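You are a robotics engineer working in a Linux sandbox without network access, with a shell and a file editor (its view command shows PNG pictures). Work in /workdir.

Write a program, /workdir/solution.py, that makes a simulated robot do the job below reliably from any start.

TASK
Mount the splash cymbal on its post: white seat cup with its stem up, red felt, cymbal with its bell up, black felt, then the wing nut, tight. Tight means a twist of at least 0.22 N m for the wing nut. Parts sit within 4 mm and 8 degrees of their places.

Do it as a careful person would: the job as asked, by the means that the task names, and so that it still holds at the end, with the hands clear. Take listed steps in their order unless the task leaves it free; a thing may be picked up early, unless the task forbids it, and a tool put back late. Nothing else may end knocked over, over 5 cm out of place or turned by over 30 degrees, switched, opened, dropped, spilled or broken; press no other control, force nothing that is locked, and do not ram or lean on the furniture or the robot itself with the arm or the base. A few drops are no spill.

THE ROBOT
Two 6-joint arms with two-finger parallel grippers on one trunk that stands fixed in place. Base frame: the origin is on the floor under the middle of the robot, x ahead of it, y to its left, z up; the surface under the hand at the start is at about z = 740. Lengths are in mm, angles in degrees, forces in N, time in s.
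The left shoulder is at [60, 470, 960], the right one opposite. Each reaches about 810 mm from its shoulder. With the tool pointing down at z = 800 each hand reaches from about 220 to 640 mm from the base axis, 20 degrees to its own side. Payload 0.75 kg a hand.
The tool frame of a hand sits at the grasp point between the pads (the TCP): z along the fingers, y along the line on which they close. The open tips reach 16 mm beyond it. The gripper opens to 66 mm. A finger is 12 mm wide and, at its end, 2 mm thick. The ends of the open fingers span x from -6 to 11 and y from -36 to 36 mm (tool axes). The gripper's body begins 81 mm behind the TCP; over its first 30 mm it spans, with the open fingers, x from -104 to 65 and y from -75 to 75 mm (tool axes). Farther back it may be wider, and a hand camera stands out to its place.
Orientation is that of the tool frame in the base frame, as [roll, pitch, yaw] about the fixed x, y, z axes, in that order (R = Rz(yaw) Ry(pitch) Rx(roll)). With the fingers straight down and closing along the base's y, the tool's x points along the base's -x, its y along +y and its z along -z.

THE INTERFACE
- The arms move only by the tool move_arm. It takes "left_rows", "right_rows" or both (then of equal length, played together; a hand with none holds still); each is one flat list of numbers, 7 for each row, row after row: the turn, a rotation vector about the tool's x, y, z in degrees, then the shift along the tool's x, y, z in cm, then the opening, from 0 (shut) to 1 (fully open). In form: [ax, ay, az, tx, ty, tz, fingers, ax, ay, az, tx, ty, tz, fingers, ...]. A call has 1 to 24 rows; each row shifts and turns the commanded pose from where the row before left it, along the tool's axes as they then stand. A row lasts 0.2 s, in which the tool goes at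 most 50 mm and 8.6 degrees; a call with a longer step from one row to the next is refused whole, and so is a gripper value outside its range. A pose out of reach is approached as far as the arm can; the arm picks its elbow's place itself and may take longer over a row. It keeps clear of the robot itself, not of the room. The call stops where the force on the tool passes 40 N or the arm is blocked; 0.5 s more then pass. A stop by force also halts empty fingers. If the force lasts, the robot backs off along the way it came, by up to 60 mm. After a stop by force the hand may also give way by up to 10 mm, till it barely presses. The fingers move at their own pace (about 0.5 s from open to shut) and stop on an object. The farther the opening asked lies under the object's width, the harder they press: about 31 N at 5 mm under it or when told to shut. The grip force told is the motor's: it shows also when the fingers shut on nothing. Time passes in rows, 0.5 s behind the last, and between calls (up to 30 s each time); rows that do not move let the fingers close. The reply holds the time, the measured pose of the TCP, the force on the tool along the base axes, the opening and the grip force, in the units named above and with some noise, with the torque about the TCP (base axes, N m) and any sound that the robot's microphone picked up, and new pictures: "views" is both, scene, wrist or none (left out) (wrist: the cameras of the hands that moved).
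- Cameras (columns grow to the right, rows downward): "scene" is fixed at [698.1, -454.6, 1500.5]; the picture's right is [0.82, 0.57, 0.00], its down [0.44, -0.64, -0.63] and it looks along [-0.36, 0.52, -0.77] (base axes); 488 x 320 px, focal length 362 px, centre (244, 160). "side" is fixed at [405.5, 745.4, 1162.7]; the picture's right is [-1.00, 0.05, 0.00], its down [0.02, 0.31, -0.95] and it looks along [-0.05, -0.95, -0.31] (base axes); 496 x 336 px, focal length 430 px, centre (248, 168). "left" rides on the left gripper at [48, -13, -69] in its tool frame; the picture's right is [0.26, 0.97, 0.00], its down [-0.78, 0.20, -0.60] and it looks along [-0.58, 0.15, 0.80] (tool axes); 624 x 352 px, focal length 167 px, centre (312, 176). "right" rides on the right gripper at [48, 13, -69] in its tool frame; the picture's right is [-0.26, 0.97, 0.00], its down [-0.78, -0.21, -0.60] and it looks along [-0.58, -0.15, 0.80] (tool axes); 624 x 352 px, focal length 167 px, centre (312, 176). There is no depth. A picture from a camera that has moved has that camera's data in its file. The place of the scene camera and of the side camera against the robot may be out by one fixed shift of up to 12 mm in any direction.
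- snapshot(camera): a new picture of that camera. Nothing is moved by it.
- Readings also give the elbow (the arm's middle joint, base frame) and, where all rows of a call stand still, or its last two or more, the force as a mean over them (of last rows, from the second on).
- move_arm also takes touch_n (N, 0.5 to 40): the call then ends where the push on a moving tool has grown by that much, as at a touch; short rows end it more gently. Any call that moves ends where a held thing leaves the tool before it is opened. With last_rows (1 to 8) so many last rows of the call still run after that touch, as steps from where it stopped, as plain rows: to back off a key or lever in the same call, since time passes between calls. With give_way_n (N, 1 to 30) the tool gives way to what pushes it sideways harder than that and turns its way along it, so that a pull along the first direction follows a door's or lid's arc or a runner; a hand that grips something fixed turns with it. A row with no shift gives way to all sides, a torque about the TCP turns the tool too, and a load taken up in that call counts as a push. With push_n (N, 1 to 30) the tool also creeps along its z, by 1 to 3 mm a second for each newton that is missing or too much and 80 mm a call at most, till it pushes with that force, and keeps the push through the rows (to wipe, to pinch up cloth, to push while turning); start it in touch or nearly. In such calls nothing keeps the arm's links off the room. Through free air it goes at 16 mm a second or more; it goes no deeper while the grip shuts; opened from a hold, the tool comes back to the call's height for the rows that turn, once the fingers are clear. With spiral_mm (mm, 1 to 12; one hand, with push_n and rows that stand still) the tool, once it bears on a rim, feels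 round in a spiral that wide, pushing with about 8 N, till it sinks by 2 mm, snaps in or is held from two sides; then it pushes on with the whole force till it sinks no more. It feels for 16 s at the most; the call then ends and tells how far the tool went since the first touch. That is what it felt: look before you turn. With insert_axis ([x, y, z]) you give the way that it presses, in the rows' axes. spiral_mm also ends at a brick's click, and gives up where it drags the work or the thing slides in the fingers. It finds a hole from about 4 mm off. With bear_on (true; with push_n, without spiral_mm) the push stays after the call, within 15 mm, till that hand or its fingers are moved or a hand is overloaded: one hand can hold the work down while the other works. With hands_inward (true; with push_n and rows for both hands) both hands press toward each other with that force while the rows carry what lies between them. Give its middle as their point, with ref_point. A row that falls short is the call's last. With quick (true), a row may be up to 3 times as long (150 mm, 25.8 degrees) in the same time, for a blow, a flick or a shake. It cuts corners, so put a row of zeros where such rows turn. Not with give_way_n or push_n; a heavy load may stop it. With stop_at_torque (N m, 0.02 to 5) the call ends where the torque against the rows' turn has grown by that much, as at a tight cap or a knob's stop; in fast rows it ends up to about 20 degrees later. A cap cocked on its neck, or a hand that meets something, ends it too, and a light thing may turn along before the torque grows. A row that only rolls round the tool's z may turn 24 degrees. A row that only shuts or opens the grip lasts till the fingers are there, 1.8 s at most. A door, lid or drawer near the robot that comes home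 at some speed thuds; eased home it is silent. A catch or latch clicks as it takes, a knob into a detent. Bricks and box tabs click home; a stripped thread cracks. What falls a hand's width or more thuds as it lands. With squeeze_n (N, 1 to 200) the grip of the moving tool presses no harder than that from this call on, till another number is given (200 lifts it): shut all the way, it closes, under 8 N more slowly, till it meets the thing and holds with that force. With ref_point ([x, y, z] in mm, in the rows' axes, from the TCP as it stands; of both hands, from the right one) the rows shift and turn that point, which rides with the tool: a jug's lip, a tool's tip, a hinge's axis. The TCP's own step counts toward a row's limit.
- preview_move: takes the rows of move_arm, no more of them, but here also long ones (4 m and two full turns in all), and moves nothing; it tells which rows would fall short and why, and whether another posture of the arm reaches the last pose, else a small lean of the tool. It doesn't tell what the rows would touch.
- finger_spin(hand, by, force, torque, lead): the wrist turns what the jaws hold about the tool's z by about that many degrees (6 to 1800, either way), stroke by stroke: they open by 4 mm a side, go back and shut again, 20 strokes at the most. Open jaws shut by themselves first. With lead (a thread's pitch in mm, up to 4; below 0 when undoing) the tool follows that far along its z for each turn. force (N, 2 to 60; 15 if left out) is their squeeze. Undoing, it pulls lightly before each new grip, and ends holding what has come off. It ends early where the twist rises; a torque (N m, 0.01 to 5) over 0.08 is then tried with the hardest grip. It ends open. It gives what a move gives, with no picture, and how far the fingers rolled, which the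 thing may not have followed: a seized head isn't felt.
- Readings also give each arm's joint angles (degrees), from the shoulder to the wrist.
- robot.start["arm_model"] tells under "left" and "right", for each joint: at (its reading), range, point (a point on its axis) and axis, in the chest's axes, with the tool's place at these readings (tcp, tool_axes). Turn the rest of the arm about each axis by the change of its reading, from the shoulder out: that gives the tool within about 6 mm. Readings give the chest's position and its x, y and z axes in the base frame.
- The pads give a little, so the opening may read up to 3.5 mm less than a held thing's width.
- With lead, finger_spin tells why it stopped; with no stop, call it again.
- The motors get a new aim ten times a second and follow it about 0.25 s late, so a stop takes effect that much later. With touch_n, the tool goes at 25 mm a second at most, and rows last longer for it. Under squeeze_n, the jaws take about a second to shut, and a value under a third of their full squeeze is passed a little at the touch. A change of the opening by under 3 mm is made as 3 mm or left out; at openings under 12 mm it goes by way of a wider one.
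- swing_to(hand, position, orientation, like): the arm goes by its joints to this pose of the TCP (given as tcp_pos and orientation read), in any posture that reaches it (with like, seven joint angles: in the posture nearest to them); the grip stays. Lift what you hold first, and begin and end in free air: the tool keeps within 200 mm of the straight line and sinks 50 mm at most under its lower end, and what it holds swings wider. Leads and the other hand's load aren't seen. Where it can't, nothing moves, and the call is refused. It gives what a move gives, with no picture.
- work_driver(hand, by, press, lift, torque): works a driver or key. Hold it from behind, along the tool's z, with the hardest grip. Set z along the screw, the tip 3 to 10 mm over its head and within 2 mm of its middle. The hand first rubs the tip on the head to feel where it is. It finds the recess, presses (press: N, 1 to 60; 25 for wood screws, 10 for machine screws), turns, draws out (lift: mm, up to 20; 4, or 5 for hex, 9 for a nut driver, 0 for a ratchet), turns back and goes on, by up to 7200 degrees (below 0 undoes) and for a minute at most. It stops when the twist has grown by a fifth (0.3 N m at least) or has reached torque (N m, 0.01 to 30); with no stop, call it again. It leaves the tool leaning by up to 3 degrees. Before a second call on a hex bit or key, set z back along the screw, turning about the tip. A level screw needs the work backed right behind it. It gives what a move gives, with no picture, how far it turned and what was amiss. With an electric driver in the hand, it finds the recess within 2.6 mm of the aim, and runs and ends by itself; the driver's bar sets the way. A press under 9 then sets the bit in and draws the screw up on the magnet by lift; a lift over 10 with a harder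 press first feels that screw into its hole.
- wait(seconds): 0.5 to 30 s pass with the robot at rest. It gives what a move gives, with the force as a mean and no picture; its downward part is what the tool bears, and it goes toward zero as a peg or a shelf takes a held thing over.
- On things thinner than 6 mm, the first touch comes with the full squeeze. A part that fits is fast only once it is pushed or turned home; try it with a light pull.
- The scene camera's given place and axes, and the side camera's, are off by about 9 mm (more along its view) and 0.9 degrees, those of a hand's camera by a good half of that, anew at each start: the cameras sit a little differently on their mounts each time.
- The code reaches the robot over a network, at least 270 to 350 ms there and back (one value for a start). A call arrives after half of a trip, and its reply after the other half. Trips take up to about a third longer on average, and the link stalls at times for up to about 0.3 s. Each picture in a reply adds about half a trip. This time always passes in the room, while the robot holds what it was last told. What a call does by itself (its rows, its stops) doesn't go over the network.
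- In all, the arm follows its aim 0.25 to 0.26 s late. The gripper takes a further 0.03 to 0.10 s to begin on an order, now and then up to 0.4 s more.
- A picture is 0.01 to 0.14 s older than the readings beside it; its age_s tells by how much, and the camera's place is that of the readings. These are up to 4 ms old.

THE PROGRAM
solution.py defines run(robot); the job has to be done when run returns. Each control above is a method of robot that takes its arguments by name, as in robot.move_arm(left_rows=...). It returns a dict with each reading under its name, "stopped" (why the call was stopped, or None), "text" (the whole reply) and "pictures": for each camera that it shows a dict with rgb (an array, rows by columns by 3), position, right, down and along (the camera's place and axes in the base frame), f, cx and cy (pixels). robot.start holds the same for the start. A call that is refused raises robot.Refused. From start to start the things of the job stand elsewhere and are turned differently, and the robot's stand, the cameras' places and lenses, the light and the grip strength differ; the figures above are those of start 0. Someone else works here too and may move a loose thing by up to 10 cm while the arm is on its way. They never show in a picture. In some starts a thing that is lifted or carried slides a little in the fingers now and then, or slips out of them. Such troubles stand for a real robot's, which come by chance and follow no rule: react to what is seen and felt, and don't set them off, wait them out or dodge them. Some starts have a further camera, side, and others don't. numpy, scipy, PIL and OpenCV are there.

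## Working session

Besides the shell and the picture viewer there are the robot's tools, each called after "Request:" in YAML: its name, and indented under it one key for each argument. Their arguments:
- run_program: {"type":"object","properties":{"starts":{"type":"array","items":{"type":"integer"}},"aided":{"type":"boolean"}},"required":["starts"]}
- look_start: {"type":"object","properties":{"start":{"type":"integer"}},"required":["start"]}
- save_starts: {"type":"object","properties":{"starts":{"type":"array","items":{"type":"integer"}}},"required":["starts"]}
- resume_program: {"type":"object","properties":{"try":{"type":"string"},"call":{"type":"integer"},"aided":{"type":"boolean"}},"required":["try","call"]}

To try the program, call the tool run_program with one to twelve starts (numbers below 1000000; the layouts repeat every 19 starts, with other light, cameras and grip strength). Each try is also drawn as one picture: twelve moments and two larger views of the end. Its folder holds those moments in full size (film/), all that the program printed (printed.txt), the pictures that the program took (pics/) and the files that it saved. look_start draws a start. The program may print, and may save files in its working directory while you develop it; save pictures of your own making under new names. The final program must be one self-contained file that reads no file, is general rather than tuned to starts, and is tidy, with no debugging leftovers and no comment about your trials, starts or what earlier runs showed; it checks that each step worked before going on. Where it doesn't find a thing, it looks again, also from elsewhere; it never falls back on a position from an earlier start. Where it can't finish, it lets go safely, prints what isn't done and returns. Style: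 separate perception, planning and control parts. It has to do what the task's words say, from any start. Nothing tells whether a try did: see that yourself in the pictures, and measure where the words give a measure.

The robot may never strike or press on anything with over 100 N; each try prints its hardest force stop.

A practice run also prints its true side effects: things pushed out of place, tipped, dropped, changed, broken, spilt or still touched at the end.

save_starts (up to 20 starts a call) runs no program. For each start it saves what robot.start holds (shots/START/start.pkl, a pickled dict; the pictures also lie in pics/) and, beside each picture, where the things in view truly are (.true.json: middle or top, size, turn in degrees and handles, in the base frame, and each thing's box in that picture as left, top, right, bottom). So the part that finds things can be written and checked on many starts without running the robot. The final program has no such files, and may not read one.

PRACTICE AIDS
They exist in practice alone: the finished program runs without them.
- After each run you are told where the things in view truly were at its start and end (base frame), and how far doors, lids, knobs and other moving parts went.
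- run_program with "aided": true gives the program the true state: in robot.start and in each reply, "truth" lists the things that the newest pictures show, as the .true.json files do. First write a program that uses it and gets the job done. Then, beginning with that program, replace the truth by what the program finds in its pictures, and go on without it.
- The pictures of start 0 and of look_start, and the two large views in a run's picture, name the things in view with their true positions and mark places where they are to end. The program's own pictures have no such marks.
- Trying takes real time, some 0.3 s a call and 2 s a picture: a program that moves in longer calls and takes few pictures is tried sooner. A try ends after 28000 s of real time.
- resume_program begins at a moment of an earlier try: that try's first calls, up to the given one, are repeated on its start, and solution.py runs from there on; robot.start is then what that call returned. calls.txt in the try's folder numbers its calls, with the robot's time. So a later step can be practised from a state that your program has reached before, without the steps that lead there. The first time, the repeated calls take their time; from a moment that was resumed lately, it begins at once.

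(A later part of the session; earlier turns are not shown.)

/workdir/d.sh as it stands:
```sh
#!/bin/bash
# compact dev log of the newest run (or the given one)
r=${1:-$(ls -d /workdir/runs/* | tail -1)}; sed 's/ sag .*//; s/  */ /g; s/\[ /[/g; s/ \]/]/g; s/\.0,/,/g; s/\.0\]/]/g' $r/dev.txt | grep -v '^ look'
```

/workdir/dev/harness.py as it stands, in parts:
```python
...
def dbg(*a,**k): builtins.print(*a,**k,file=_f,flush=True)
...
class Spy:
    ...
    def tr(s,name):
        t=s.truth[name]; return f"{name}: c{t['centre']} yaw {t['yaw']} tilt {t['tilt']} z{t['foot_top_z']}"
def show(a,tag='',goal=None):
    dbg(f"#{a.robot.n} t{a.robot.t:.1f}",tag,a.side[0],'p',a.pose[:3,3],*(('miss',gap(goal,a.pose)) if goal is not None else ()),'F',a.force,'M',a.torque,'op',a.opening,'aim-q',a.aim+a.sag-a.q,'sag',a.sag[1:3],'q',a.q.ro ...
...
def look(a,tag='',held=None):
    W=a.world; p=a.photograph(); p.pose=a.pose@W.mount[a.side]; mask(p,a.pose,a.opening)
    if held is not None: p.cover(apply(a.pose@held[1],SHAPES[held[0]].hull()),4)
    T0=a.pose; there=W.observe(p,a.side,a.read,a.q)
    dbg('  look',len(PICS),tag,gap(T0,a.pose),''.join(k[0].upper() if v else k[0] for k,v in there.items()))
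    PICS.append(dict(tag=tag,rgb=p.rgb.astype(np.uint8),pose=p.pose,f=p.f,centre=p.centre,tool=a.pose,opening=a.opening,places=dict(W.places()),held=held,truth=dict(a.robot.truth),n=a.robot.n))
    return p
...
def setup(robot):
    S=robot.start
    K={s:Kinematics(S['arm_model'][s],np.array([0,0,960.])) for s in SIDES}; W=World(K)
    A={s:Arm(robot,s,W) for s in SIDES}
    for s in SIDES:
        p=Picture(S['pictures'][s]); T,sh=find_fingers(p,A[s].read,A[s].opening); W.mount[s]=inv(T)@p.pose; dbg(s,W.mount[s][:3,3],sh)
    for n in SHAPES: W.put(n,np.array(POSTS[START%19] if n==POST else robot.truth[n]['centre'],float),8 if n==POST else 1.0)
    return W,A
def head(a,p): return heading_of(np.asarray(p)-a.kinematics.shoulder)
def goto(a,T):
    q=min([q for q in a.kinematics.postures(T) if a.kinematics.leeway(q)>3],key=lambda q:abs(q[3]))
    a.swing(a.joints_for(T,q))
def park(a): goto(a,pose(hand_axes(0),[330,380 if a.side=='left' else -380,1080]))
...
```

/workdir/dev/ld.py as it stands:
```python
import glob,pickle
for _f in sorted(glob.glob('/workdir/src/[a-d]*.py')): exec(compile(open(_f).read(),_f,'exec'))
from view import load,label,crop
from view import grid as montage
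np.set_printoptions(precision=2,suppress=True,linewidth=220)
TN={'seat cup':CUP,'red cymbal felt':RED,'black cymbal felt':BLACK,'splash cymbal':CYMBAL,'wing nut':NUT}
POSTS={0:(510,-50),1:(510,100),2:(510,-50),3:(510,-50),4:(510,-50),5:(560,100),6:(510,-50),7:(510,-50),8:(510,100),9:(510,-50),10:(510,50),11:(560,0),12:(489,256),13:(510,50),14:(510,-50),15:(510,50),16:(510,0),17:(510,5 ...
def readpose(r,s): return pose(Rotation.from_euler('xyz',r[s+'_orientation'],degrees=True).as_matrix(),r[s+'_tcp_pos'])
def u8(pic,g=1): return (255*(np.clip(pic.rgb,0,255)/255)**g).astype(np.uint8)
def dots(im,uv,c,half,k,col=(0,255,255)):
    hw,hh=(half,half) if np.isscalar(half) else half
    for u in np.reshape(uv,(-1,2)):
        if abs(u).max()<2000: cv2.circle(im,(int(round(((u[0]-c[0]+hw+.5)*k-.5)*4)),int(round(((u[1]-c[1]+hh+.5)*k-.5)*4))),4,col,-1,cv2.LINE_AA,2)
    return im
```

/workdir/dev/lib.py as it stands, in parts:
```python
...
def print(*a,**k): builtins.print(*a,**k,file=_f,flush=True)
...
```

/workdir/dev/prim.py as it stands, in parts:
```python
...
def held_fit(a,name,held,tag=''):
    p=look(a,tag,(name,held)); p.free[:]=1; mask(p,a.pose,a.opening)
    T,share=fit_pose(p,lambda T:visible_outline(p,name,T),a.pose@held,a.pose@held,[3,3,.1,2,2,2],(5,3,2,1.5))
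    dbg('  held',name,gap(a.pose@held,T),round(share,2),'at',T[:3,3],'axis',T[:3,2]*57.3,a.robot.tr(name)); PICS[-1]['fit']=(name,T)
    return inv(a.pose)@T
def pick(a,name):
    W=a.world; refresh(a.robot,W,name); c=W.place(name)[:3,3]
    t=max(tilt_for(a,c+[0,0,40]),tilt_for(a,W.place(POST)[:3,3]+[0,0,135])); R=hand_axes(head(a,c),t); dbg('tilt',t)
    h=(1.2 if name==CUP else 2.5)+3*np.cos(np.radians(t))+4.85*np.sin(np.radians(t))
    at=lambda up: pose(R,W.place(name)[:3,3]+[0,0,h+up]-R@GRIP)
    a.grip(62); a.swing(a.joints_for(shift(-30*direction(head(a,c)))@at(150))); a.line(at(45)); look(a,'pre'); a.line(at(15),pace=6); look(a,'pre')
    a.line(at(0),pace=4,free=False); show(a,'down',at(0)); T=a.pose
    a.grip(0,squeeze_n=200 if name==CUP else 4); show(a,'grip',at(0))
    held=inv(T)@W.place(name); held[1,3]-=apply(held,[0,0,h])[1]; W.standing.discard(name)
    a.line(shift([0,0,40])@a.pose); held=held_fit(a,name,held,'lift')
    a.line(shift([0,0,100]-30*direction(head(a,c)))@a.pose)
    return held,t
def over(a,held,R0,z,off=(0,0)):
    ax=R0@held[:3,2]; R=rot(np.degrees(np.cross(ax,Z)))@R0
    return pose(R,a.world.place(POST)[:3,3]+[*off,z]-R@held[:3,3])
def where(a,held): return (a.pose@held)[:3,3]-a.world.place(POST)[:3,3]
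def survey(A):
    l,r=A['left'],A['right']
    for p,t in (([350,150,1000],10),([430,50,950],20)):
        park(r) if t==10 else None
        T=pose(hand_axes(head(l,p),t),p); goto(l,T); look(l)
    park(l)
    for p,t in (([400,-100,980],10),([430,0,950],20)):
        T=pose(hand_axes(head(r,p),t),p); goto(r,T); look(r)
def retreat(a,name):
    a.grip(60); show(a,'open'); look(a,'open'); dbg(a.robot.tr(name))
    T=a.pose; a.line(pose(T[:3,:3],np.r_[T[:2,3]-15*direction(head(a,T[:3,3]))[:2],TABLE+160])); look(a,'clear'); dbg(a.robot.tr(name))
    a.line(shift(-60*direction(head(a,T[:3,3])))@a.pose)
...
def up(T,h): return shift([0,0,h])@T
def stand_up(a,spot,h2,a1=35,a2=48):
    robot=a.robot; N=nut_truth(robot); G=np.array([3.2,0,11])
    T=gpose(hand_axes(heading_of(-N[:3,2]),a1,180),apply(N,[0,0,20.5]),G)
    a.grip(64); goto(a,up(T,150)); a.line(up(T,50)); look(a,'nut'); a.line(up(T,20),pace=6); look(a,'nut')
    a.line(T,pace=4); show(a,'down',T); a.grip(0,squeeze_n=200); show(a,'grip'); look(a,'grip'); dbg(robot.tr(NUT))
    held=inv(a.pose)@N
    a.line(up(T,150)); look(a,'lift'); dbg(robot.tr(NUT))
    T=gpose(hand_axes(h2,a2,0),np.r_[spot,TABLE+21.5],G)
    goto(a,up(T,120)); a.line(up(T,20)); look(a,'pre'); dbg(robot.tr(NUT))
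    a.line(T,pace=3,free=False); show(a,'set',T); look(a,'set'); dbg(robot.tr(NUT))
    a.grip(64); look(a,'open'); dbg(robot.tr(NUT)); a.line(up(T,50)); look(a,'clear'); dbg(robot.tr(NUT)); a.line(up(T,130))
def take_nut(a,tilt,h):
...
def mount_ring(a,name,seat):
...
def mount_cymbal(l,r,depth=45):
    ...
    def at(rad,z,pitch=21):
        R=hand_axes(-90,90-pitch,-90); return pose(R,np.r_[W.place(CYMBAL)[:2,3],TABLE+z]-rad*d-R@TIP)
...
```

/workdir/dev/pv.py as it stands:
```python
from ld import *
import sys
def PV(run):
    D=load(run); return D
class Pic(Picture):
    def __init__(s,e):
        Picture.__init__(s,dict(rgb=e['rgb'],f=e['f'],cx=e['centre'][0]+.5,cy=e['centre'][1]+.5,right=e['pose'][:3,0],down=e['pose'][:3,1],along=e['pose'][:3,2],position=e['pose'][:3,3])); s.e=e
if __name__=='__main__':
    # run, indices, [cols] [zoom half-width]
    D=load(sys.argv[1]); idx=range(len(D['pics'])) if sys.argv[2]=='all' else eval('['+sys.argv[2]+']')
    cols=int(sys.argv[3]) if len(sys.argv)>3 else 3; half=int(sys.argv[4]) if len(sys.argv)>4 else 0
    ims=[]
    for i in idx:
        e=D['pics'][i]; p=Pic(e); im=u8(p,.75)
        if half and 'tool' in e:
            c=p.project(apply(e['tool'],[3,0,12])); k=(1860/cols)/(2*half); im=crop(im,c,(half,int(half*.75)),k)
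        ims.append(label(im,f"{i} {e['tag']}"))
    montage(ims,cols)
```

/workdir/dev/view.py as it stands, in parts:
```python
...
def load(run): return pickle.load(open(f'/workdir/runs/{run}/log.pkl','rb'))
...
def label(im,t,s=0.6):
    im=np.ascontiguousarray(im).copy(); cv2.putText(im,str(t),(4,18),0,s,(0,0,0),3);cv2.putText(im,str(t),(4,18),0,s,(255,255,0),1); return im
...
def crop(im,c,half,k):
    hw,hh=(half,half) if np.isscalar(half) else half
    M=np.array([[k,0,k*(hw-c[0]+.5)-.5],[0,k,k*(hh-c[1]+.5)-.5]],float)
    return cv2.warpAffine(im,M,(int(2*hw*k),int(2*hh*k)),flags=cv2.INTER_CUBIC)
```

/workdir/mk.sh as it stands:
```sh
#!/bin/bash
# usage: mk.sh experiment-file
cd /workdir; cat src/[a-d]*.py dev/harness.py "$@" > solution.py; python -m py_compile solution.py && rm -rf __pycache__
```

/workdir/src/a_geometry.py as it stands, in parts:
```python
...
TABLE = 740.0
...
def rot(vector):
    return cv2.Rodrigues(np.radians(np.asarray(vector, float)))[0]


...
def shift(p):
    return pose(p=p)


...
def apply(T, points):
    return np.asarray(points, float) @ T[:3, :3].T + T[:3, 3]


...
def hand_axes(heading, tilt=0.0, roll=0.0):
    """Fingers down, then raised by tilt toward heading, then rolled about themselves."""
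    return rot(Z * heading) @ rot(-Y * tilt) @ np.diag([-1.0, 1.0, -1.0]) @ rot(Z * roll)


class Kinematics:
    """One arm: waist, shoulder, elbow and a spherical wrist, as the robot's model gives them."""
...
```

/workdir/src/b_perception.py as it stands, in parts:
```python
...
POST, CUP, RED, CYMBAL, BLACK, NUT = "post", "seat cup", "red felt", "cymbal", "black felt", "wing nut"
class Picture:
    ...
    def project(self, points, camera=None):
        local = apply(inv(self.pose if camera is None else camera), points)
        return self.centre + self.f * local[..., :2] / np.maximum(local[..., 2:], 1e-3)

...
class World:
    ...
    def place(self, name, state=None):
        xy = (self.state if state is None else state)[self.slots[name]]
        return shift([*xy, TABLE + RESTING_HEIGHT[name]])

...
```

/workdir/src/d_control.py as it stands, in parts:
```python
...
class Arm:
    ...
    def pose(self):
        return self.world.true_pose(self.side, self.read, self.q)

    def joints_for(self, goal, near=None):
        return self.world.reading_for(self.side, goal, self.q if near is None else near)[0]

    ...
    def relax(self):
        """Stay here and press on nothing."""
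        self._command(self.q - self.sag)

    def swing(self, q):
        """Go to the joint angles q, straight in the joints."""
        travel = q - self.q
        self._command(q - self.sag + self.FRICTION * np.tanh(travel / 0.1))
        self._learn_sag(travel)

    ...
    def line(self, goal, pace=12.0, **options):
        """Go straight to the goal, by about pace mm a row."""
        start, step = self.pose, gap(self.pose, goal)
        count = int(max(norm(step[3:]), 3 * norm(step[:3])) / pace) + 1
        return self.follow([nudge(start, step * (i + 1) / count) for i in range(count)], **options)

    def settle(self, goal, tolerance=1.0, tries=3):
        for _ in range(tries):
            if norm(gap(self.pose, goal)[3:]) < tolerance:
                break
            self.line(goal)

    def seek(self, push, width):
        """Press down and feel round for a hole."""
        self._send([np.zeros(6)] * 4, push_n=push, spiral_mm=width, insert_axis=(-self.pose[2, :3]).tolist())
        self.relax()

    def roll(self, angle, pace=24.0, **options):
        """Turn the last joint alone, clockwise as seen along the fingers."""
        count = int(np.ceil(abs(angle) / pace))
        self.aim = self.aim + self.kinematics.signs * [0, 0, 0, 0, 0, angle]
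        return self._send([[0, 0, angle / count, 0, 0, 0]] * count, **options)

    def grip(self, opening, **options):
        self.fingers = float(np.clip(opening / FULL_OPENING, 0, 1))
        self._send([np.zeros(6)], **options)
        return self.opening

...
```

```bash
cd /workdir; ./d.sh | sed 's/ aim-q.*//'
```

```text
left [48.99 -19.99 -68.86] 0.9782608695652174
right [51.6 16.57 -71.42] 0.9456521739130435
tilt 31
#17 t23.7 down r p [471.59 -30.54 759.58] miss [-0.15 0.13 0.39 -0.97 0.72 0.52] F [-3.9 -3.4 2.6] M [-0.11 0.06 0.] op 62.1
#18 t25.5 grip r p [473.64 -29.88 760.2] miss [0.16 -0.41 0.4 1.09 1.38 1.14] F [-0.9 -0.3 1.] M [-0.09 0.08 0.01] op 37.1
 held seat cup [0.15 -0.13 -0. -0.12 -0.13 0.91] 0.9 at [474.84 -29.05 778.47] axis [-0.5 0.02 57.3] seat cup: c[475, -30, 794] yaw -168.0 tilt 0 z[778, 810]
 held seat cup [0.07 -0.08 -0. 0.09 -0.03 -0.] 0.88 at [511.57 50.52 870.08] axis [-0.06 0.16 57.3] seat cup: c[512, 50, 885] yaw -166.0 tilt 1 z[869, 902]
#25 t36.2 near r p [507.8 47.19 877.31] F [6.1 7. 0.3] M [-0.09 0.07 0.05] op 37.1
 w [0.27 -0.67 118.62]
#26 t37.5 down r p [506.45 48.12 872.09] F [1.4 1.6 1.3] M [-0.05 0.05 0.02] op 37.1
 w [-1.06 0.32 113.41]
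#27 t39.8 down r p [507.39 48.26 857.04] F [-2. 0.3 1.6] M [-0.06 0.08 0.05] op 37.1
 w [-0.25 0.5 98.35]
#28 t42.7 down r p [507.62 48.21 829.9] F [0.4 1.3 4.3] M [-0.08 0.06 0.] op 37.1
 w [0.03 0.52 71.23]
#29 t44.5 open r p [507.72 48.02 829.42] F [2.2 3.4 0.9] M [-0.07 0.07 -0.02] op 60.0
seat cup: c[510, 50, 826] yaw -166.0 tilt 0 z[810, 842]
seat cup: c[510, 50, 826] yaw -166.0 tilt 0 z[810, 842]
tilt 31
#40 t61.2 down r p [433.41 -125.55 760.32] miss [0.13 -0.21 -0.05 -0.03 0.57 -0.05] F [-1.6 -1.4 2.5] M [-0.07 0.09 0.05] op 63.2
#41 t64.3 grip r p [433.93 -124.11 760.59] miss [0.37 -0.25 0.24 0.48 2. 0.23] F [-0.7 -1.4 2.3] M [-0.1 0.01 0.01] op 33.6
 # 42 move_arm stopped in row 4 (right hand): the held thing left the tool; the commanded pose is now the measured one []
 held red felt [1.86 -0.9 0. 0.22 0.8 0.58] 0.15 at [434.96 -120.91 781.17] axis [-0.81 -2.12 57.26] red felt: c[435, -120, 746] yaw 43.0 tilt 0 z[740, 752]
 held red felt [0.83 0.74 -0. 1.61 0.6 1.57] 0.21 at [510.2 49.64 864.03] axis [1.35 -0.17 57.28] red felt: c[435, -120, 746] yaw 43.0 tilt 0 z[740, 752]
#48 t76.5 near r p [505.82 45.89 874.93] F [4.4 4.5 2.6] M [-0.1 0.11 -0.02] op 0.0
 w [-0.45 -1.72 116.59]
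#49 t78.2 down r p [505.92 46.06 874.63] F [-10.7 -13.6 14.2] M [-0.22 0.18 -0.01] op 0.0
 w [-0.04 -1.48 116.37]
#50 t80.5 open r p [507.32 44.66 875.14] F [1.1 1.2 0.2] M [-0.11 0.05 0.04] op 60.0
red felt: c[435, -120, 746] yaw 43.0 tilt 0 z[740, 752]
red felt: c[435, -120, 746] yaw 43.0 tilt 0 z[740, 752]
#61 t96.3 pre l p [390.95 341.04 793.56] miss [0.1 -0.82 0.03 1.55 -0.47 -0.18] F [-1.8 -0.9 2.] M [-0.09 0.03 -0.07] op 31.9
#63 t99.7 in l p [391.65 298.52 795.27] miss [-0.09 -0.1 0.48 2.23 0.07 2.04] F [1.9 0.4 -3.1] M [-0.04 0.03 -0.01] op 31.9
cymbal: c[386, 237, 794] yaw -105.0 tilt 0 z[784, 804]
#65 t103.0 grip l p [390.62 298.75 796.] F [0.4 0.1 -0.5] M [-0.15 0.02 0.04] op 11.6
cymbal: c[387, 235, 795] yaw -105.0 tilt 5 z[777, 813]
#67 t107.2 lift l p [390.02 299.85 810.67] F [-1.9 -1.5 2.5] M [0.07 0.02 0.02] op 2.0
cymbal: c[386, 237, 799] yaw -105.0 tilt 17 z[762, 835]
#69 t108.9 grip l p [390.15 299.9 811.09] F [-2.2 -0.3 2.3] M [0.01 0.01 -0.02] op 1.2
cymbal: c[386, 237, 799] yaw -105.0 tilt 17 z[762, 836]
#71 t113.3 lift l p [389.64 300.57 900.75] F [3.1 -0.5 -4.] M [0.2 0. 0.03] op 1.2
cymbal: c[387, 237, 897] yaw -105.0 tilt 11 z[869, 924]
[2.48 13.58 62.51]
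cymbal: c[508, 53, 852] yaw -85.0 tilt 12 z[823, 881]
[3.75 15.26 63.27] [-1.5 0.66 120.8]
#78 t123.1 down l p [489.92 114.71 856.16] F [-2. 0.5 0.6] M [0.17 0.03 0.05] op 1.2
 w [-1.01 -0.17 119.]
cymbal: c[509, 52, 850] yaw -85.0 tilt 11 z[822, 878]
#81 t126.0 down l p [491.54 115. 843.15] F [-2.6 1.7 1.1] M [0.24 0.07 0.04] op 1.2
 w [0.98 0.26 106.51]
cymbal: c[510, 52, 837] yaw -85.0 tilt 11 z[810, 864]
#84 t128.5 down l p [490.12 114.85 836.82] F [-2.4 1.3 1.2] M [0.14 0.03 0.06] op 1.2
 w [-1.02 -0.07 100.07]
cymbal: c[508, 53, 831] yaw -85.0 tilt 11 z[804, 857]
#87 t131.0 down l p [491.13 115.37 831.18] F [-3.5 1.6 1.1] M [0.15 0.02 0.06] op 1.2
 w [0.39 0.58 94.78]
cymbal: c[509, 53, 826] yaw -85.0 tilt 10 z[799, 852]
#90 t133.6 open l p [491.6 114.31 832.21] F [-3. 0.9 2.1] M [0.13 0.04 0.03] op 48.4
cymbal: c[509, 50, 811] yaw -85.0 tilt 3 z[795, 826]
cymbal: c[510, 50, 810] yaw -84.0 tilt 0 z[800, 820]
tilt 31
#104 t157.7 down r p [513.29 -150.51 760.92] miss [-0.06 0.15 -0.07 -0.89 -0.06 0.56] F [-2.2 -2.5 2.1] M [-0.03 0.09 0.02] op 62.9
#105 t162.7 grip r p [514.94 -148.96 761.13] miss [0.47 -0.34 -0.16 0.76 1.5 0.77] F [-2.3 -1.1 1.5] M [0.03 0.02 0.01] op 0.0
 held black felt [0. 0. 0. 0. 0. 0.] 0.0 at [518.38 -147.64 778.47] axis [-0.25 -0.28 57.3] black felt: c[484, -74, 746] yaw -65.0 tilt 0 z[740, 752]
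 held black felt [-1.21 0.7 -0. -2.12 1.79 0.33] 0.26 at [508.3 52.69 870.9] axis [0.79 1.14 57.28] black felt: c[484, -74, 746] yaw -65.0 tilt 0 z[740, 752]
#112 t173.9 near r p [508.13 44.29 875.58] F [6.3 7. -0.4] M [-0.07 0.1 -0.02] op 0.0
 w [-1.05 -0.66 115.08]
#113 t175.4 down r p [508.85 44.14 874.52] F [-8. -10.4 16.] M [-0.27 0.31 0.] op 0.0
 w [-0.12 -0.67 114.08]
#114 t178.2 open r p [530.14 23.9 875.97] F [1.3 -8.7 0.] M [-0.01 -0.17 -0.04] op 58.9
black felt: c[484, -74, 746] yaw -65.0 tilt 0 z[740, 752]
black felt: c[484, -74, 746] yaw -65.0 tilt 0 z[740, 752]
#125 t194.3 down r p [365.09 -40.39 757.94] miss [0.18 -0.24 0.08 0.67 0.83 0.27] F [-1.5 -2. 1.8] M [-0.01 0.07 0.06] op 64.1
#126 t196.2 grip r p [365.7 -39.88 757.84] F [-2.3 -2.3 3.] M [0. 0.04 0.] op 45.8
wing nut: c[359, -24, 751] yaw 27.0 tilt 90 z[740, 761]
 # 128 move_arm stopped in row 6 (right hand): the held thing left the tool; the commanded pose is now the measured one []
wing nut: c[350, -12, 753] yaw 29.0 tilt 0 z[740, 765]
wing nut: c[350, -12, 753] yaw 29.0 tilt 0 z[740, 765]
#133 t208.4 set r p [400.6 -65.1 771.19] miss [0.09 -0.21 0.29 -0.45 0.84 -0.05] F [0.6 -0.1 1.3] M [0.03 0.07 0.08] op 0.0
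wing nut: c[350, -12, 753] yaw 29.0 tilt 0 z[740, 765]
wing nut: c[350, -12, 753] yaw 29.0 tilt 0 z[740, 765]
wing nut: c[350, -12, 753] yaw 29.0 tilt 0 z[740, 765]
#144 t226.3 down r p [348.59 -13.53 760.72] miss [0.12 -0.23 -0.25 2.05 0.39 -0.57] F [-1.8 -1.3 1.] M [-0.07 0. -0.03] op 44.9
#145 t227.6 grip r p [348.49 -13.23 760.72] F [-1.5 -1.8 1.2] M [-0.08 0. 0.] op 20.0
wing nut: c[351, -13, 753] yaw 29.0 tilt 0 z[741, 766]
wing nut: c[346, -16, 912] yaw 29.0 tilt 1 z[899, 925] [346.73 -14.68 899.69]
wing nut: c[508, 48, 876] yaw 50.0 tilt 1 z[863, 889] [-1.66 -1.44 122.73]
#152 t237.8 near r p [507.64 48.34 879.12] F [0.8 0.9 1.2] M [-0.04 0.09 0.] op 20.0
 w [-1.25 -0.85 118.9]
#153 t239.4 touch r p [508.37 49.99 876.46] F [2.3 2.4 2.4] M [-0.06 0.04 0.03] op 20.0
 w [-0.34 0.92 116.25]
wing nut: c[510, 49, 869] yaw 50.0 tilt 0 z[856, 882]
 # 155 move_arm None ['the right tool went since the first touch: [-0.5, 0.2, -0.1]']
#156 t259.3 spiral r p [508.17 50.18 872.25] F [0.5 0.5 -1.3] M [0.1 -0.05 0.03] op 20.0
 w [-0.32 0.79 112.03]
wing nut: c[510, 50, 865] yaw 48.0 tilt 1 z[852, 878]
wing nut: c[510, 50, 864] yaw 48.0 tilt 0 z[851, 877]
#160 t263.2 fork r p [503.47 44.83 872.64] miss [-0.38 0.33 0.09 -1.24 0.44 -3.58] F [6.1 6.4 -0.2] M [-0.04 0.04 -0.01] op 34.2
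wing nut: c[510, 50, 864] yaw 48.0 tilt 0 z[851, 877]
#162 t266.7 stroke 0 r p [498.75 49.78 878.69] F [1.9 5.4 1.] M [-0.05 0.01 0.02] op 33.9
wing nut: c[510, 50, 864] yaw -25.0 tilt 0 z[851, 877]
wing nut: c[510, 50, 864] yaw -23.0 tilt 0 z[851, 877]
#169 t279.7 stroke 1 r p [501.57 48.29 879.11] F [2. 2.9 3.5] M [-0.07 0.01 0.07] op 34.5
wing nut: c[510, 50, 863] yaw 150.0 tilt 0 z[851, 876]
wing nut: c[510, 50, 863] yaw 150.0 tilt 0 z[851, 876]
#176 t293.3 stroke 2 r p [500.43 48.7 880.02] F [2.9 7.8 2.1] M [-0.09 0.05 0.05] op 34.8
wing nut: c[510, 50, 863] yaw -21.0 tilt 0 z[850, 875]
wing nut: c[510, 50, 863] yaw -21.0 tilt 0 z[850, 875]
#183 t307.1 stroke 3 r p [505.93 44.26 878.59] F [-2.2 -2.9 0.3] M [-0.08 0.02 0.05] op 33.6
wing nut: c[510, 50, 862] yaw 140.0 tilt 0 z[849, 875]
#189 t319.8 stroke 4 r p [500.26 49.7 878.51] F [0.4 5.5 3.2] M [-0.11 0. 0.05] op 34.2
wing nut: c[510, 50, 861] yaw -16.0 tilt 0 z[849, 874]
#195 t331.9 stroke 5 r p [500.67 52.83 875.99] F [3.9 8.2 8.7] M [-0.05 -0.14 0.09] op 34.5
wing nut: c[510, 50, 861] yaw 166.0 tilt 0 z[848, 874]
 # 201 move_arm stopped in row 16 (right hand): the torque grew by the amount asked; the commanded pose is now the measured one []
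#201 t343.5 stroke 6 r p [520.96 25.48 879.33] F [1. -0.4 1.] M [-0.05 0.1 -0.03] op 34.2
wing nut: c[510, 50, 861] yaw 70.0 tilt 0 z[848, 873]
wing nut: c[510, 50, 861] yaw 70.0 tilt 0 z[848, 873]
wing nut: c[510, 50, 861] yaw 70.0 tilt 0 z[848, 873]
```

```bash
cd /workdir; grep -E 'fork|stroke|spiral' runs/013_start10/dev.txt | sed 's/  */ /g' | cut -c1-250; grep look runs/013_start10/dev.txt | awk '{print $2,$3,$NF}' | tr '\n' ';'; cd dev; python - <<'E'
from pv import *
D=load('013_start10'); P=D['pics']
K=Kinematics(D['start']['arm_model']['right'],np.array([0,0,960.]))
for i,(n,k,r) in enumerate(D['calls']):
    if 160<=i<178 and 'right_tcp_pos' in r: print(i+1,n,len(k.get('right_rows',[]))//7,r['right_tcp_pos'],r['right_joint angles'],r['right_contact_force'],r['right_opening'])
ims=[]
for i in range(len(P)-15,len(P)):
    e=P[i]; p=Pic(e); c=p.project(apply(e['tool'],[3,0,14])); im=crop(u8(p,.7),c,(92,70),2)
    ims.append(label(im,f"{i} {e['tag']}"))
montage(ims,5)
E
```

```text
#156 t259.3 spiral r p [508.17 50.18 872.25] F [ 0.5 0.5 -1.3] M [ 0.1 -0.05 0.03] op 20.0 aim-q [-0. -0.15 0.39 0.12 -0.35 0.09] sag [1.56 0.64] q [49. 57. 40. -0. 53. 2.]
 look 56 spiral [ 0. -0. -0. 0. -0. -0.] p
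#160 t263.2 fork r p [503.47 44.83 872.64] miss [-0.38 0.33 0.09 -1.24 0.44 -3.58] F [ 6.1 6.4 -0.2] M [-0.04 0.04 -0.01] op 34.2 aim-q [-0.18 -1.39 0.56 0.21 -0.47 -0.26] sag [1.8 0.43] q [48. 55. 43. 2. 52. -0.]
 look 58 fork [ 0. -0. -0. 0. -0. -0.] p
#162 t266.7 stroke 0 r p [498.75 49.78 878.69] F [1.9 5.4 1. ] M [-0.05 0.01 0.02] op 33.9 aim-q [-0.61 -0.8 0.38 -0.33 -0.37 0.59] sag [1.8 0.43] q [ 49. 54. 43. 3. 52. 139.]
#169 t279.7 stroke 1 r p [501.57 48.29 879.11] F [2. 2.9 3.5] M [-0.07 0.01 0.07] op 34.5 aim-q [-0.26 1.26 -0.11 0.19 0.22 0.47] sag [1.8 0.43] q [ 48. 55. 42. 3. 52. 139.]
#176 t293.3 stroke 2 r p [500.43 48.7 880.02] F [2.9 7.8 2.1] M [-0.09 0.05 0.05] op 34.8 aim-q [-0.59 -0.52 -0.13 -0.32 0.27 0.44] sag [1.8 0.44] q [ 49. 54. 43. 3. 52. 139.]
#183 t307.1 stroke 3 r p [505.93 44.26 878.59] F [-2.2 -2.9 0.3] M [-0.08 0.02 0.05] op 33.6 aim-q [ 0.3 0.86 0.67 -0.04 -0.4 0.74] sag [1.57 0.69] q [ 48. 55. 42. 3. 53. 138.]
#189 t319.8 stroke 4 r p [500.26 49.7 878.51] F [0.4 5.5 3.2] M [-0.11 0. 0.05] op 34.2 aim-q [-0.56 -0.96 0.78 -0.18 -0.45 0.33] sag [1.57 0.78] q [ 49. 55. 43. 3. 52. 139.]
#195 t331.9 stroke 5 r p [500.67 52.83 875.99] F [3.9 8.2 8.7] M [-0.05 -0.14 0.09] op 34.5 aim-q [-0.64 1.04 0.7 -0.28 0.64 0.97] sag [1.57 0.78] q [ 49. 55. 43. 3. 51. 138.]
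#201 t343.5 stroke 6 r p [520.96 25.48 879.33] F [ 1. -0.4 1. ] M [-0.05 0.1 -0.03] op 34.2 aim-q [ 0.02 1.57 0.78 0.01 -0.12 0.38] sag [1.57 0.78] q [ 46. 54. 43. 2. 54. 106.]
0 [-1.88 BCPS;1 [ BPRS;2 [-1.08 BCPRS;3 [ BCPS;4 pre BPS;5 pre BPS;6 lift BP;7 over CP;8 open CP;9 clear CP;10 pre BPR;11 pre PR;12 lift BP;13 over CP;14 open CP;15 clear CP;16 [ CP;17 [ BCP;18 [ bC;19 [-0.11 BC;20 cg Bp;21 cl Bp;22 cl Bp;23 cl BP;24 co BP;25 cr BP;26 cd BP;27 cr BP;28 cd BP;29 cr BP;30 cd BP;31 cr BP;32 cd BP;33 cr BP;34 cr Bp;35 cr Bp;36 cl bP;37 pre BP;38 pre bP;39 lift P;40 over p;41 open p;42 clear p;43 nut p;44 nut P;45 grip P;46 lift p;47 pre P;48 set P;49 open P;50 clear P;51 nut2 P;52 grip P;53 lift p;54 over p;55 touch p;56 spiral p;57 open p;58 fork p;59 end p;60 op p;61 end p;62 op p;63 end p;64 op p;65 op p;66 op p;67 op p;68 end p;69 op p;70 clear p;162 move_arm 10 [501.7, 44.1, 876.5] [48.7, 54.3, 0.0, 43.0, 2.9, 52.1, 138.8] [1.9, 5.4, 1.0] 33.9
164 move_arm 1 [506.9, 39.3, 876.6] [48.1, 54.3, 0.0, 43.1, 2.6, 52.0, 139.2] [2.9, 4.1, -0.6] 65.8
166 move_arm 11 [507.9, 38.0, 876.4] [48.0, 54.2, 0.0, 43.3, 2.4, 52.0, -102.0] [0.6, -0.1, -0.4] 65.8
167 move_arm 1 [506.9, 38.6, 875.6] [48.1, 54.3, 0.0, 43.1, 2.4, 52.1, -102.6] [-3.9, -4.8, -0.5] 65.8
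168 move_arm 1 [506.0, 39.2, 874.4] [48.1, 54.5, 0.0, 43.1, 2.8, 52.2, -103.2] [-5.0, -5.3, 0.2] 33.9
169 move_arm 17 [504.5, 42.6, 876.9] [48.5, 54.6, 0.0, 42.3, 2.7, 52.4, 138.7] [2.0, 2.9, 3.5] 34.5
171 move_arm 1 [504.4, 42.8, 877.3] [48.4, 54.7, 0.0, 42.2, 2.8, 52.5, 138.9] [1.6, 3.5, 0.5] 65.8
173 move_arm 11 [505.4, 41.0, 876.2] [48.2, 54.9, 0.0, 41.9, 2.9, 53.1, -102.3] [-1.8, -3.2, 0.4] 65.8
174 move_arm 2 [507.7, 37.8, 871.7] [48.0, 54.8, 0.0, 42.8, 2.4, 52.4, -102.9] [5.2, 7.3, -1.8] 65.8
175 move_arm 1 [507.8, 37.5, 871.2] [48.0, 54.7, 0.0, 43.1, 2.6, 52.1, -103.1] [4.5, 4.7, -1.0] 33.9
176 move_arm 17 [503.4, 43.0, 877.8] [48.5, 54.1, 0.0, 43.2, 2.8, 51.7, 138.7] [2.9, 7.8, 2.1] 34.8
178 move_arm 1 [507.2, 38.6, 877.8] [48.2, 54.1, 0.0, 43.2, 2.2, 52.0, 139.5] [2.0, 1.5, -0.7] 65.5
```

View /workdir/v/a.png

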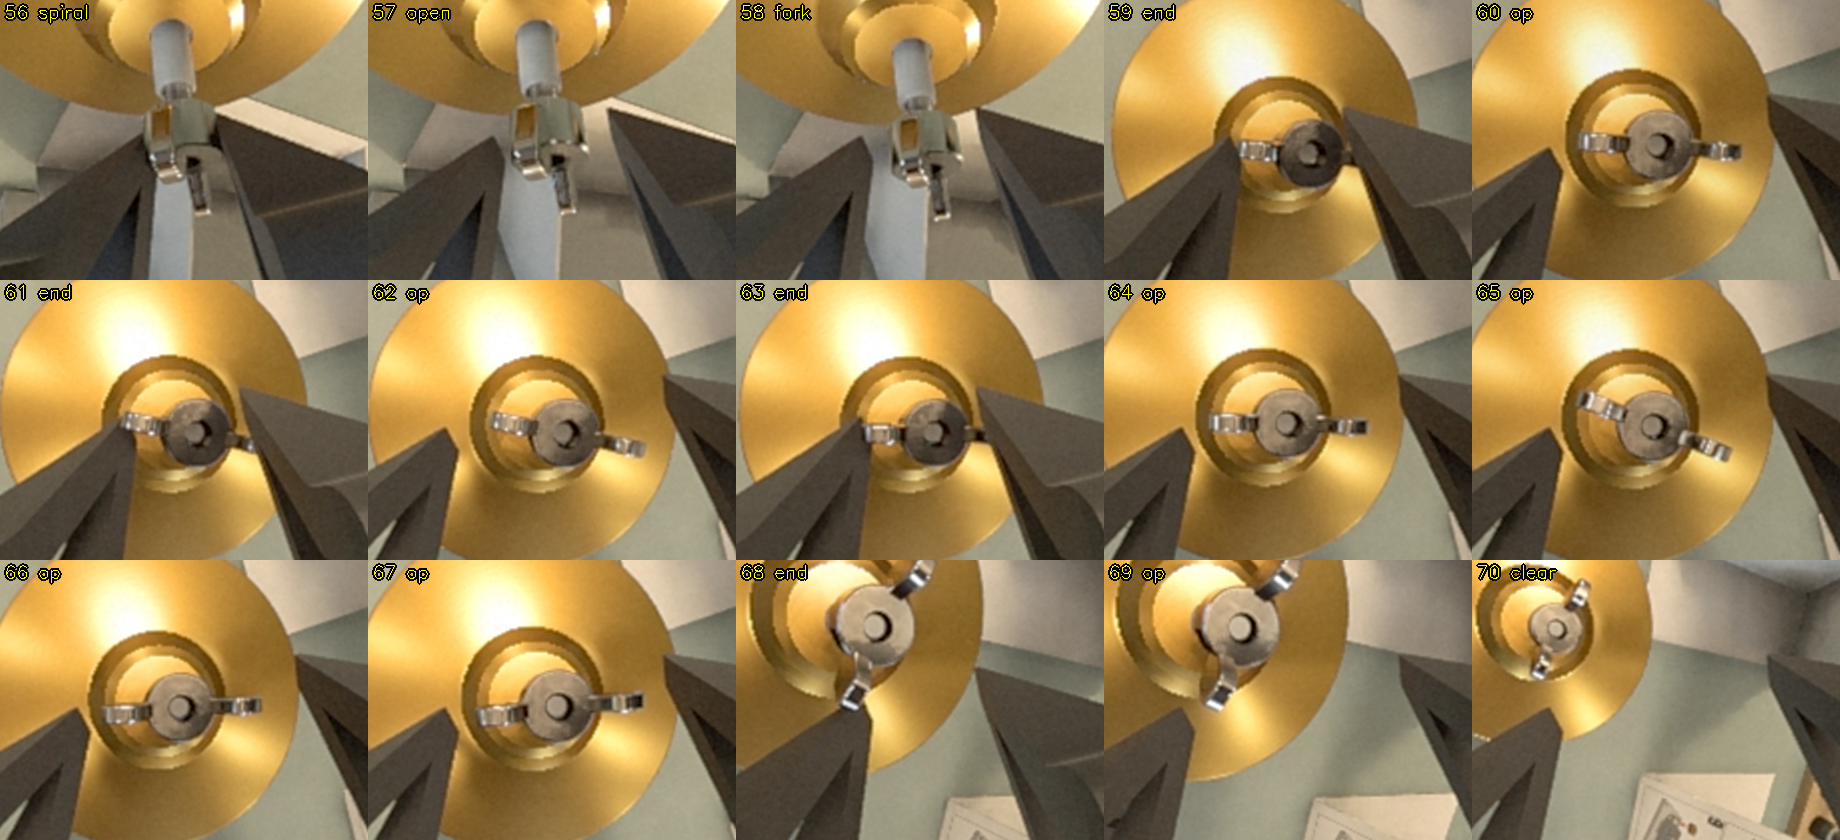

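```bash
cd /workdir; python - <<'E'
s=open('dev/prim.py').read()
s=s.replace('''def retreat(''','''def survey(A):
    l,r=A['left'],A['right']; park(r)
    for a,s in ((l,1),(r,-1)):
        for p,t,ro in (([350,150*s,1000],10,0),([430,50*s,950],20,0),([440,60*s,960],20,110),([440,60*s,960],20,-110),([430,50*s,930],20,0)):
            T=pose(hand_axes(head(a,p),t,ro),p); goto(a,T); look(a)
        if s==1: park(l)
def retreat(''',1)
s=s.replace("a.grip(0,squeeze_n=200 if name==CUP else 4); show(a,'grip',at(0))","a.grip(0,squeeze_n=200 if name==CUP else SQ); show(a,'grip',at(0))")
s=s.replace("    a.line(shift([0,0,40])@a.pose); held=held_fit(a,name,held,'lift')\n","    a.line(shift([0,0,40])@a.pose); show(a,'lift'); held=held_fit(a,name,held,'lift')\n    if a.opening<10:\n        a.grip(60); a.line(up(a.pose,100)); look(a); return pick(a,name)\n")
s=s.replace("    a.line(up(T,150)); look(a,'lift'); dbg(robot.tr(NUT))\n    T=gpose","    a.line(up(T,150)); look(a,'lift'); dbg(robot.tr(NUT))\n    if a.opening<10: return stand_up(a,spot,h2) if robot.truth[NUT]['tilt']>45 else None\n    T=gpose")
s+='SQ=4\n'
open('dev/prim.py','w').write(s)
E
cat > dev/e10.py <<'E'
def experiment(robot):
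    W,A=setup(robot); l,r=A['left'],A['right']; survey(A); a=r
    mount_ring(r,CUP,70); mount_ring(r,RED,77.5)
    mount_cymbal(l,r)
    r.line(up(r.pose,60)); mount_ring(r,BLACK,91)
    stand_up(a,[400,-60],100)
    held=take_nut(a,31,10)
    P=W.place(POST)[:3,3]; h=head(a,P); R=hand_axes(h,31)
    a.swing(a.joints_for(over(a,held,R,150)))
    a.line(over(a,held,R,130),pace=6); look(a,'over'); dbg(robot.tr(NUT),where(a,held))
    a.line(over(a,held,R,121),pace=3); show(a,'near'); dbg('   w',where(a,held))
    a.line(over(a,held,R,113),pace=2,free=False); show(a,'touch'); dbg('   w',where(a,held)); look(a,'touch'); dbg(robot.tr(NUT))
    a.seek(5,4); show(a,'spiral'); dbg('   w',where(a,held)); look(a,'spiral'); dbg(robot.tr(NUT))
    a.grip(66); look(a,'open'); dbg(robot.tr(NUT))
    W.standing.discard(POST)
    R=hand_axes(h,27)
    fork=lambda z,rho: pose(R@rot(Z*rho),P+[0,0,max(z+6,111.5)]-R@[0,0,16])
    z=robot.truth[NUT]['centre'][2]-12.5-TABLE
    a.line(fork(z,0),pace=3); a.settle(fork(z,0)); show(a,'fork',fork(z,0)); a.grip(28); look(a,'fork'); dbg(robot.tr(NUT))
    def st(tag):
        T=a.pose; tip=apply(T,[0,0,16])-P; M=a.torque+np.cross(T[:3,3]-P,a.force)/1000
        dbg(tag,f'#{robot.n} t{robot.t}','tip',tip,'q7 %.1f lag %.2f'%(a.q[5],a.aim[5]+a.sag[5]-a.q[5]),'F',a.force,'Mtool %.2f Mrod %.2f'%(a.torque@T[:3,2],M[2]),'op',a.opening)
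    for i in range(30):
        ok=a.roll(165 if i==0 else 205,pace=15,stop_at_torque=0.15); st('stroke %d'%i)
        if not ok: break
        a.grip(66); look(a,'op'); dbg(robot.tr(NUT))
        a.roll(-205); z=robot.truth[NUT]['centre'][2]-12.5-TABLE
        if z<80: return
        a.settle(fork(z,-40),1.5,2); a.grip(28); st('   start')
    look(a,'stop'); dbg(robot.tr(NUT)); a.relax()
    for i in range(40):
        if a.q[5]>165:
            a.roll(-8); a.grip(66); a.roll(-197); a.settle(fork(z,-35),1.5,2); a.grip(28); a.roll(20)
        ok=a.roll(4,pace=2); st('tight')
        if i%4==3: look(a,'t'); dbg(robot.tr(NUT))
        if not ok or abs(a.torque@a.pose[:3,2])>1.3: break
    a.roll(-15); a.grip(66)
    a.line(up(a.pose,50)); look(a,'clear'); [dbg(robot.tr(n)) for n in (CUP,RED,CYMBAL,BLACK,NUT)]
E
./mk.sh dev/prim.py dev/e10.py
```

```text
(no output)
```

Request:
run_program:
  starts: [29]
  aided: true

```text
start 29: the program ran to its end; ended at 418 s after 264 calls; force stops 0; side effects: none; picture: runs/014_start29/film.png
truly, at the start (base frame, mm): seat cup middle [475.0, -29.0, 756.0], turned -168.0 degrees; red cymbal felt middle [437.0, -123.0, 746.0], turned 44.0 degrees; splash cymbal middle [386.0, 237.0, 794.0], turned -105.0 degrees; black cymbal felt middle [518.0, -148.0, 746.0], turned -63.0 degrees; wing nut middle [357.0, -26.0, 750.0], turned 26.0 degrees; cymbal rest middle [386.0, 237.0, 775.0], turned -105.0 degrees; brass base plate middle [450.0, -365.0, 761.0], turned -90.0 degrees; pickup cover middle [555.0, -365.0, 748.0], turned -93.0 degrees
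truly, at the end (base frame, mm): seat cup middle [510.0, 50.0, 826.0], turned -169.0 degrees; red cymbal felt middle [510.0, 49.0, 824.0], turned 48.0 degrees; splash cymbal middle [509.0, 49.0, 822.0], turned -83.0 degrees; black cymbal felt middle [510.0, 50.0, 838.0], turned -62.0 degrees; wing nut middle [510.0, 50.0, 863.0], turned -11.0 degrees; cymbal rest middle [386.0, 238.0, 775.0], turned -105.0 degrees; amplifier leaflet middle [696.0, 270.0, 873.0], turned 90.0 degrees; pickup leaflet middle [724.0, -280.0, 873.0], turned -90.0 degrees; power tube middle [915.0, -27.0, 794.0], turned 90.0 degrees; brass base plate middle [450.0, -365.0, 761.0], turned -90.0 degrees; pickup cover middle [555.0, -365.0, 748.0], turned -93.0 degrees
```

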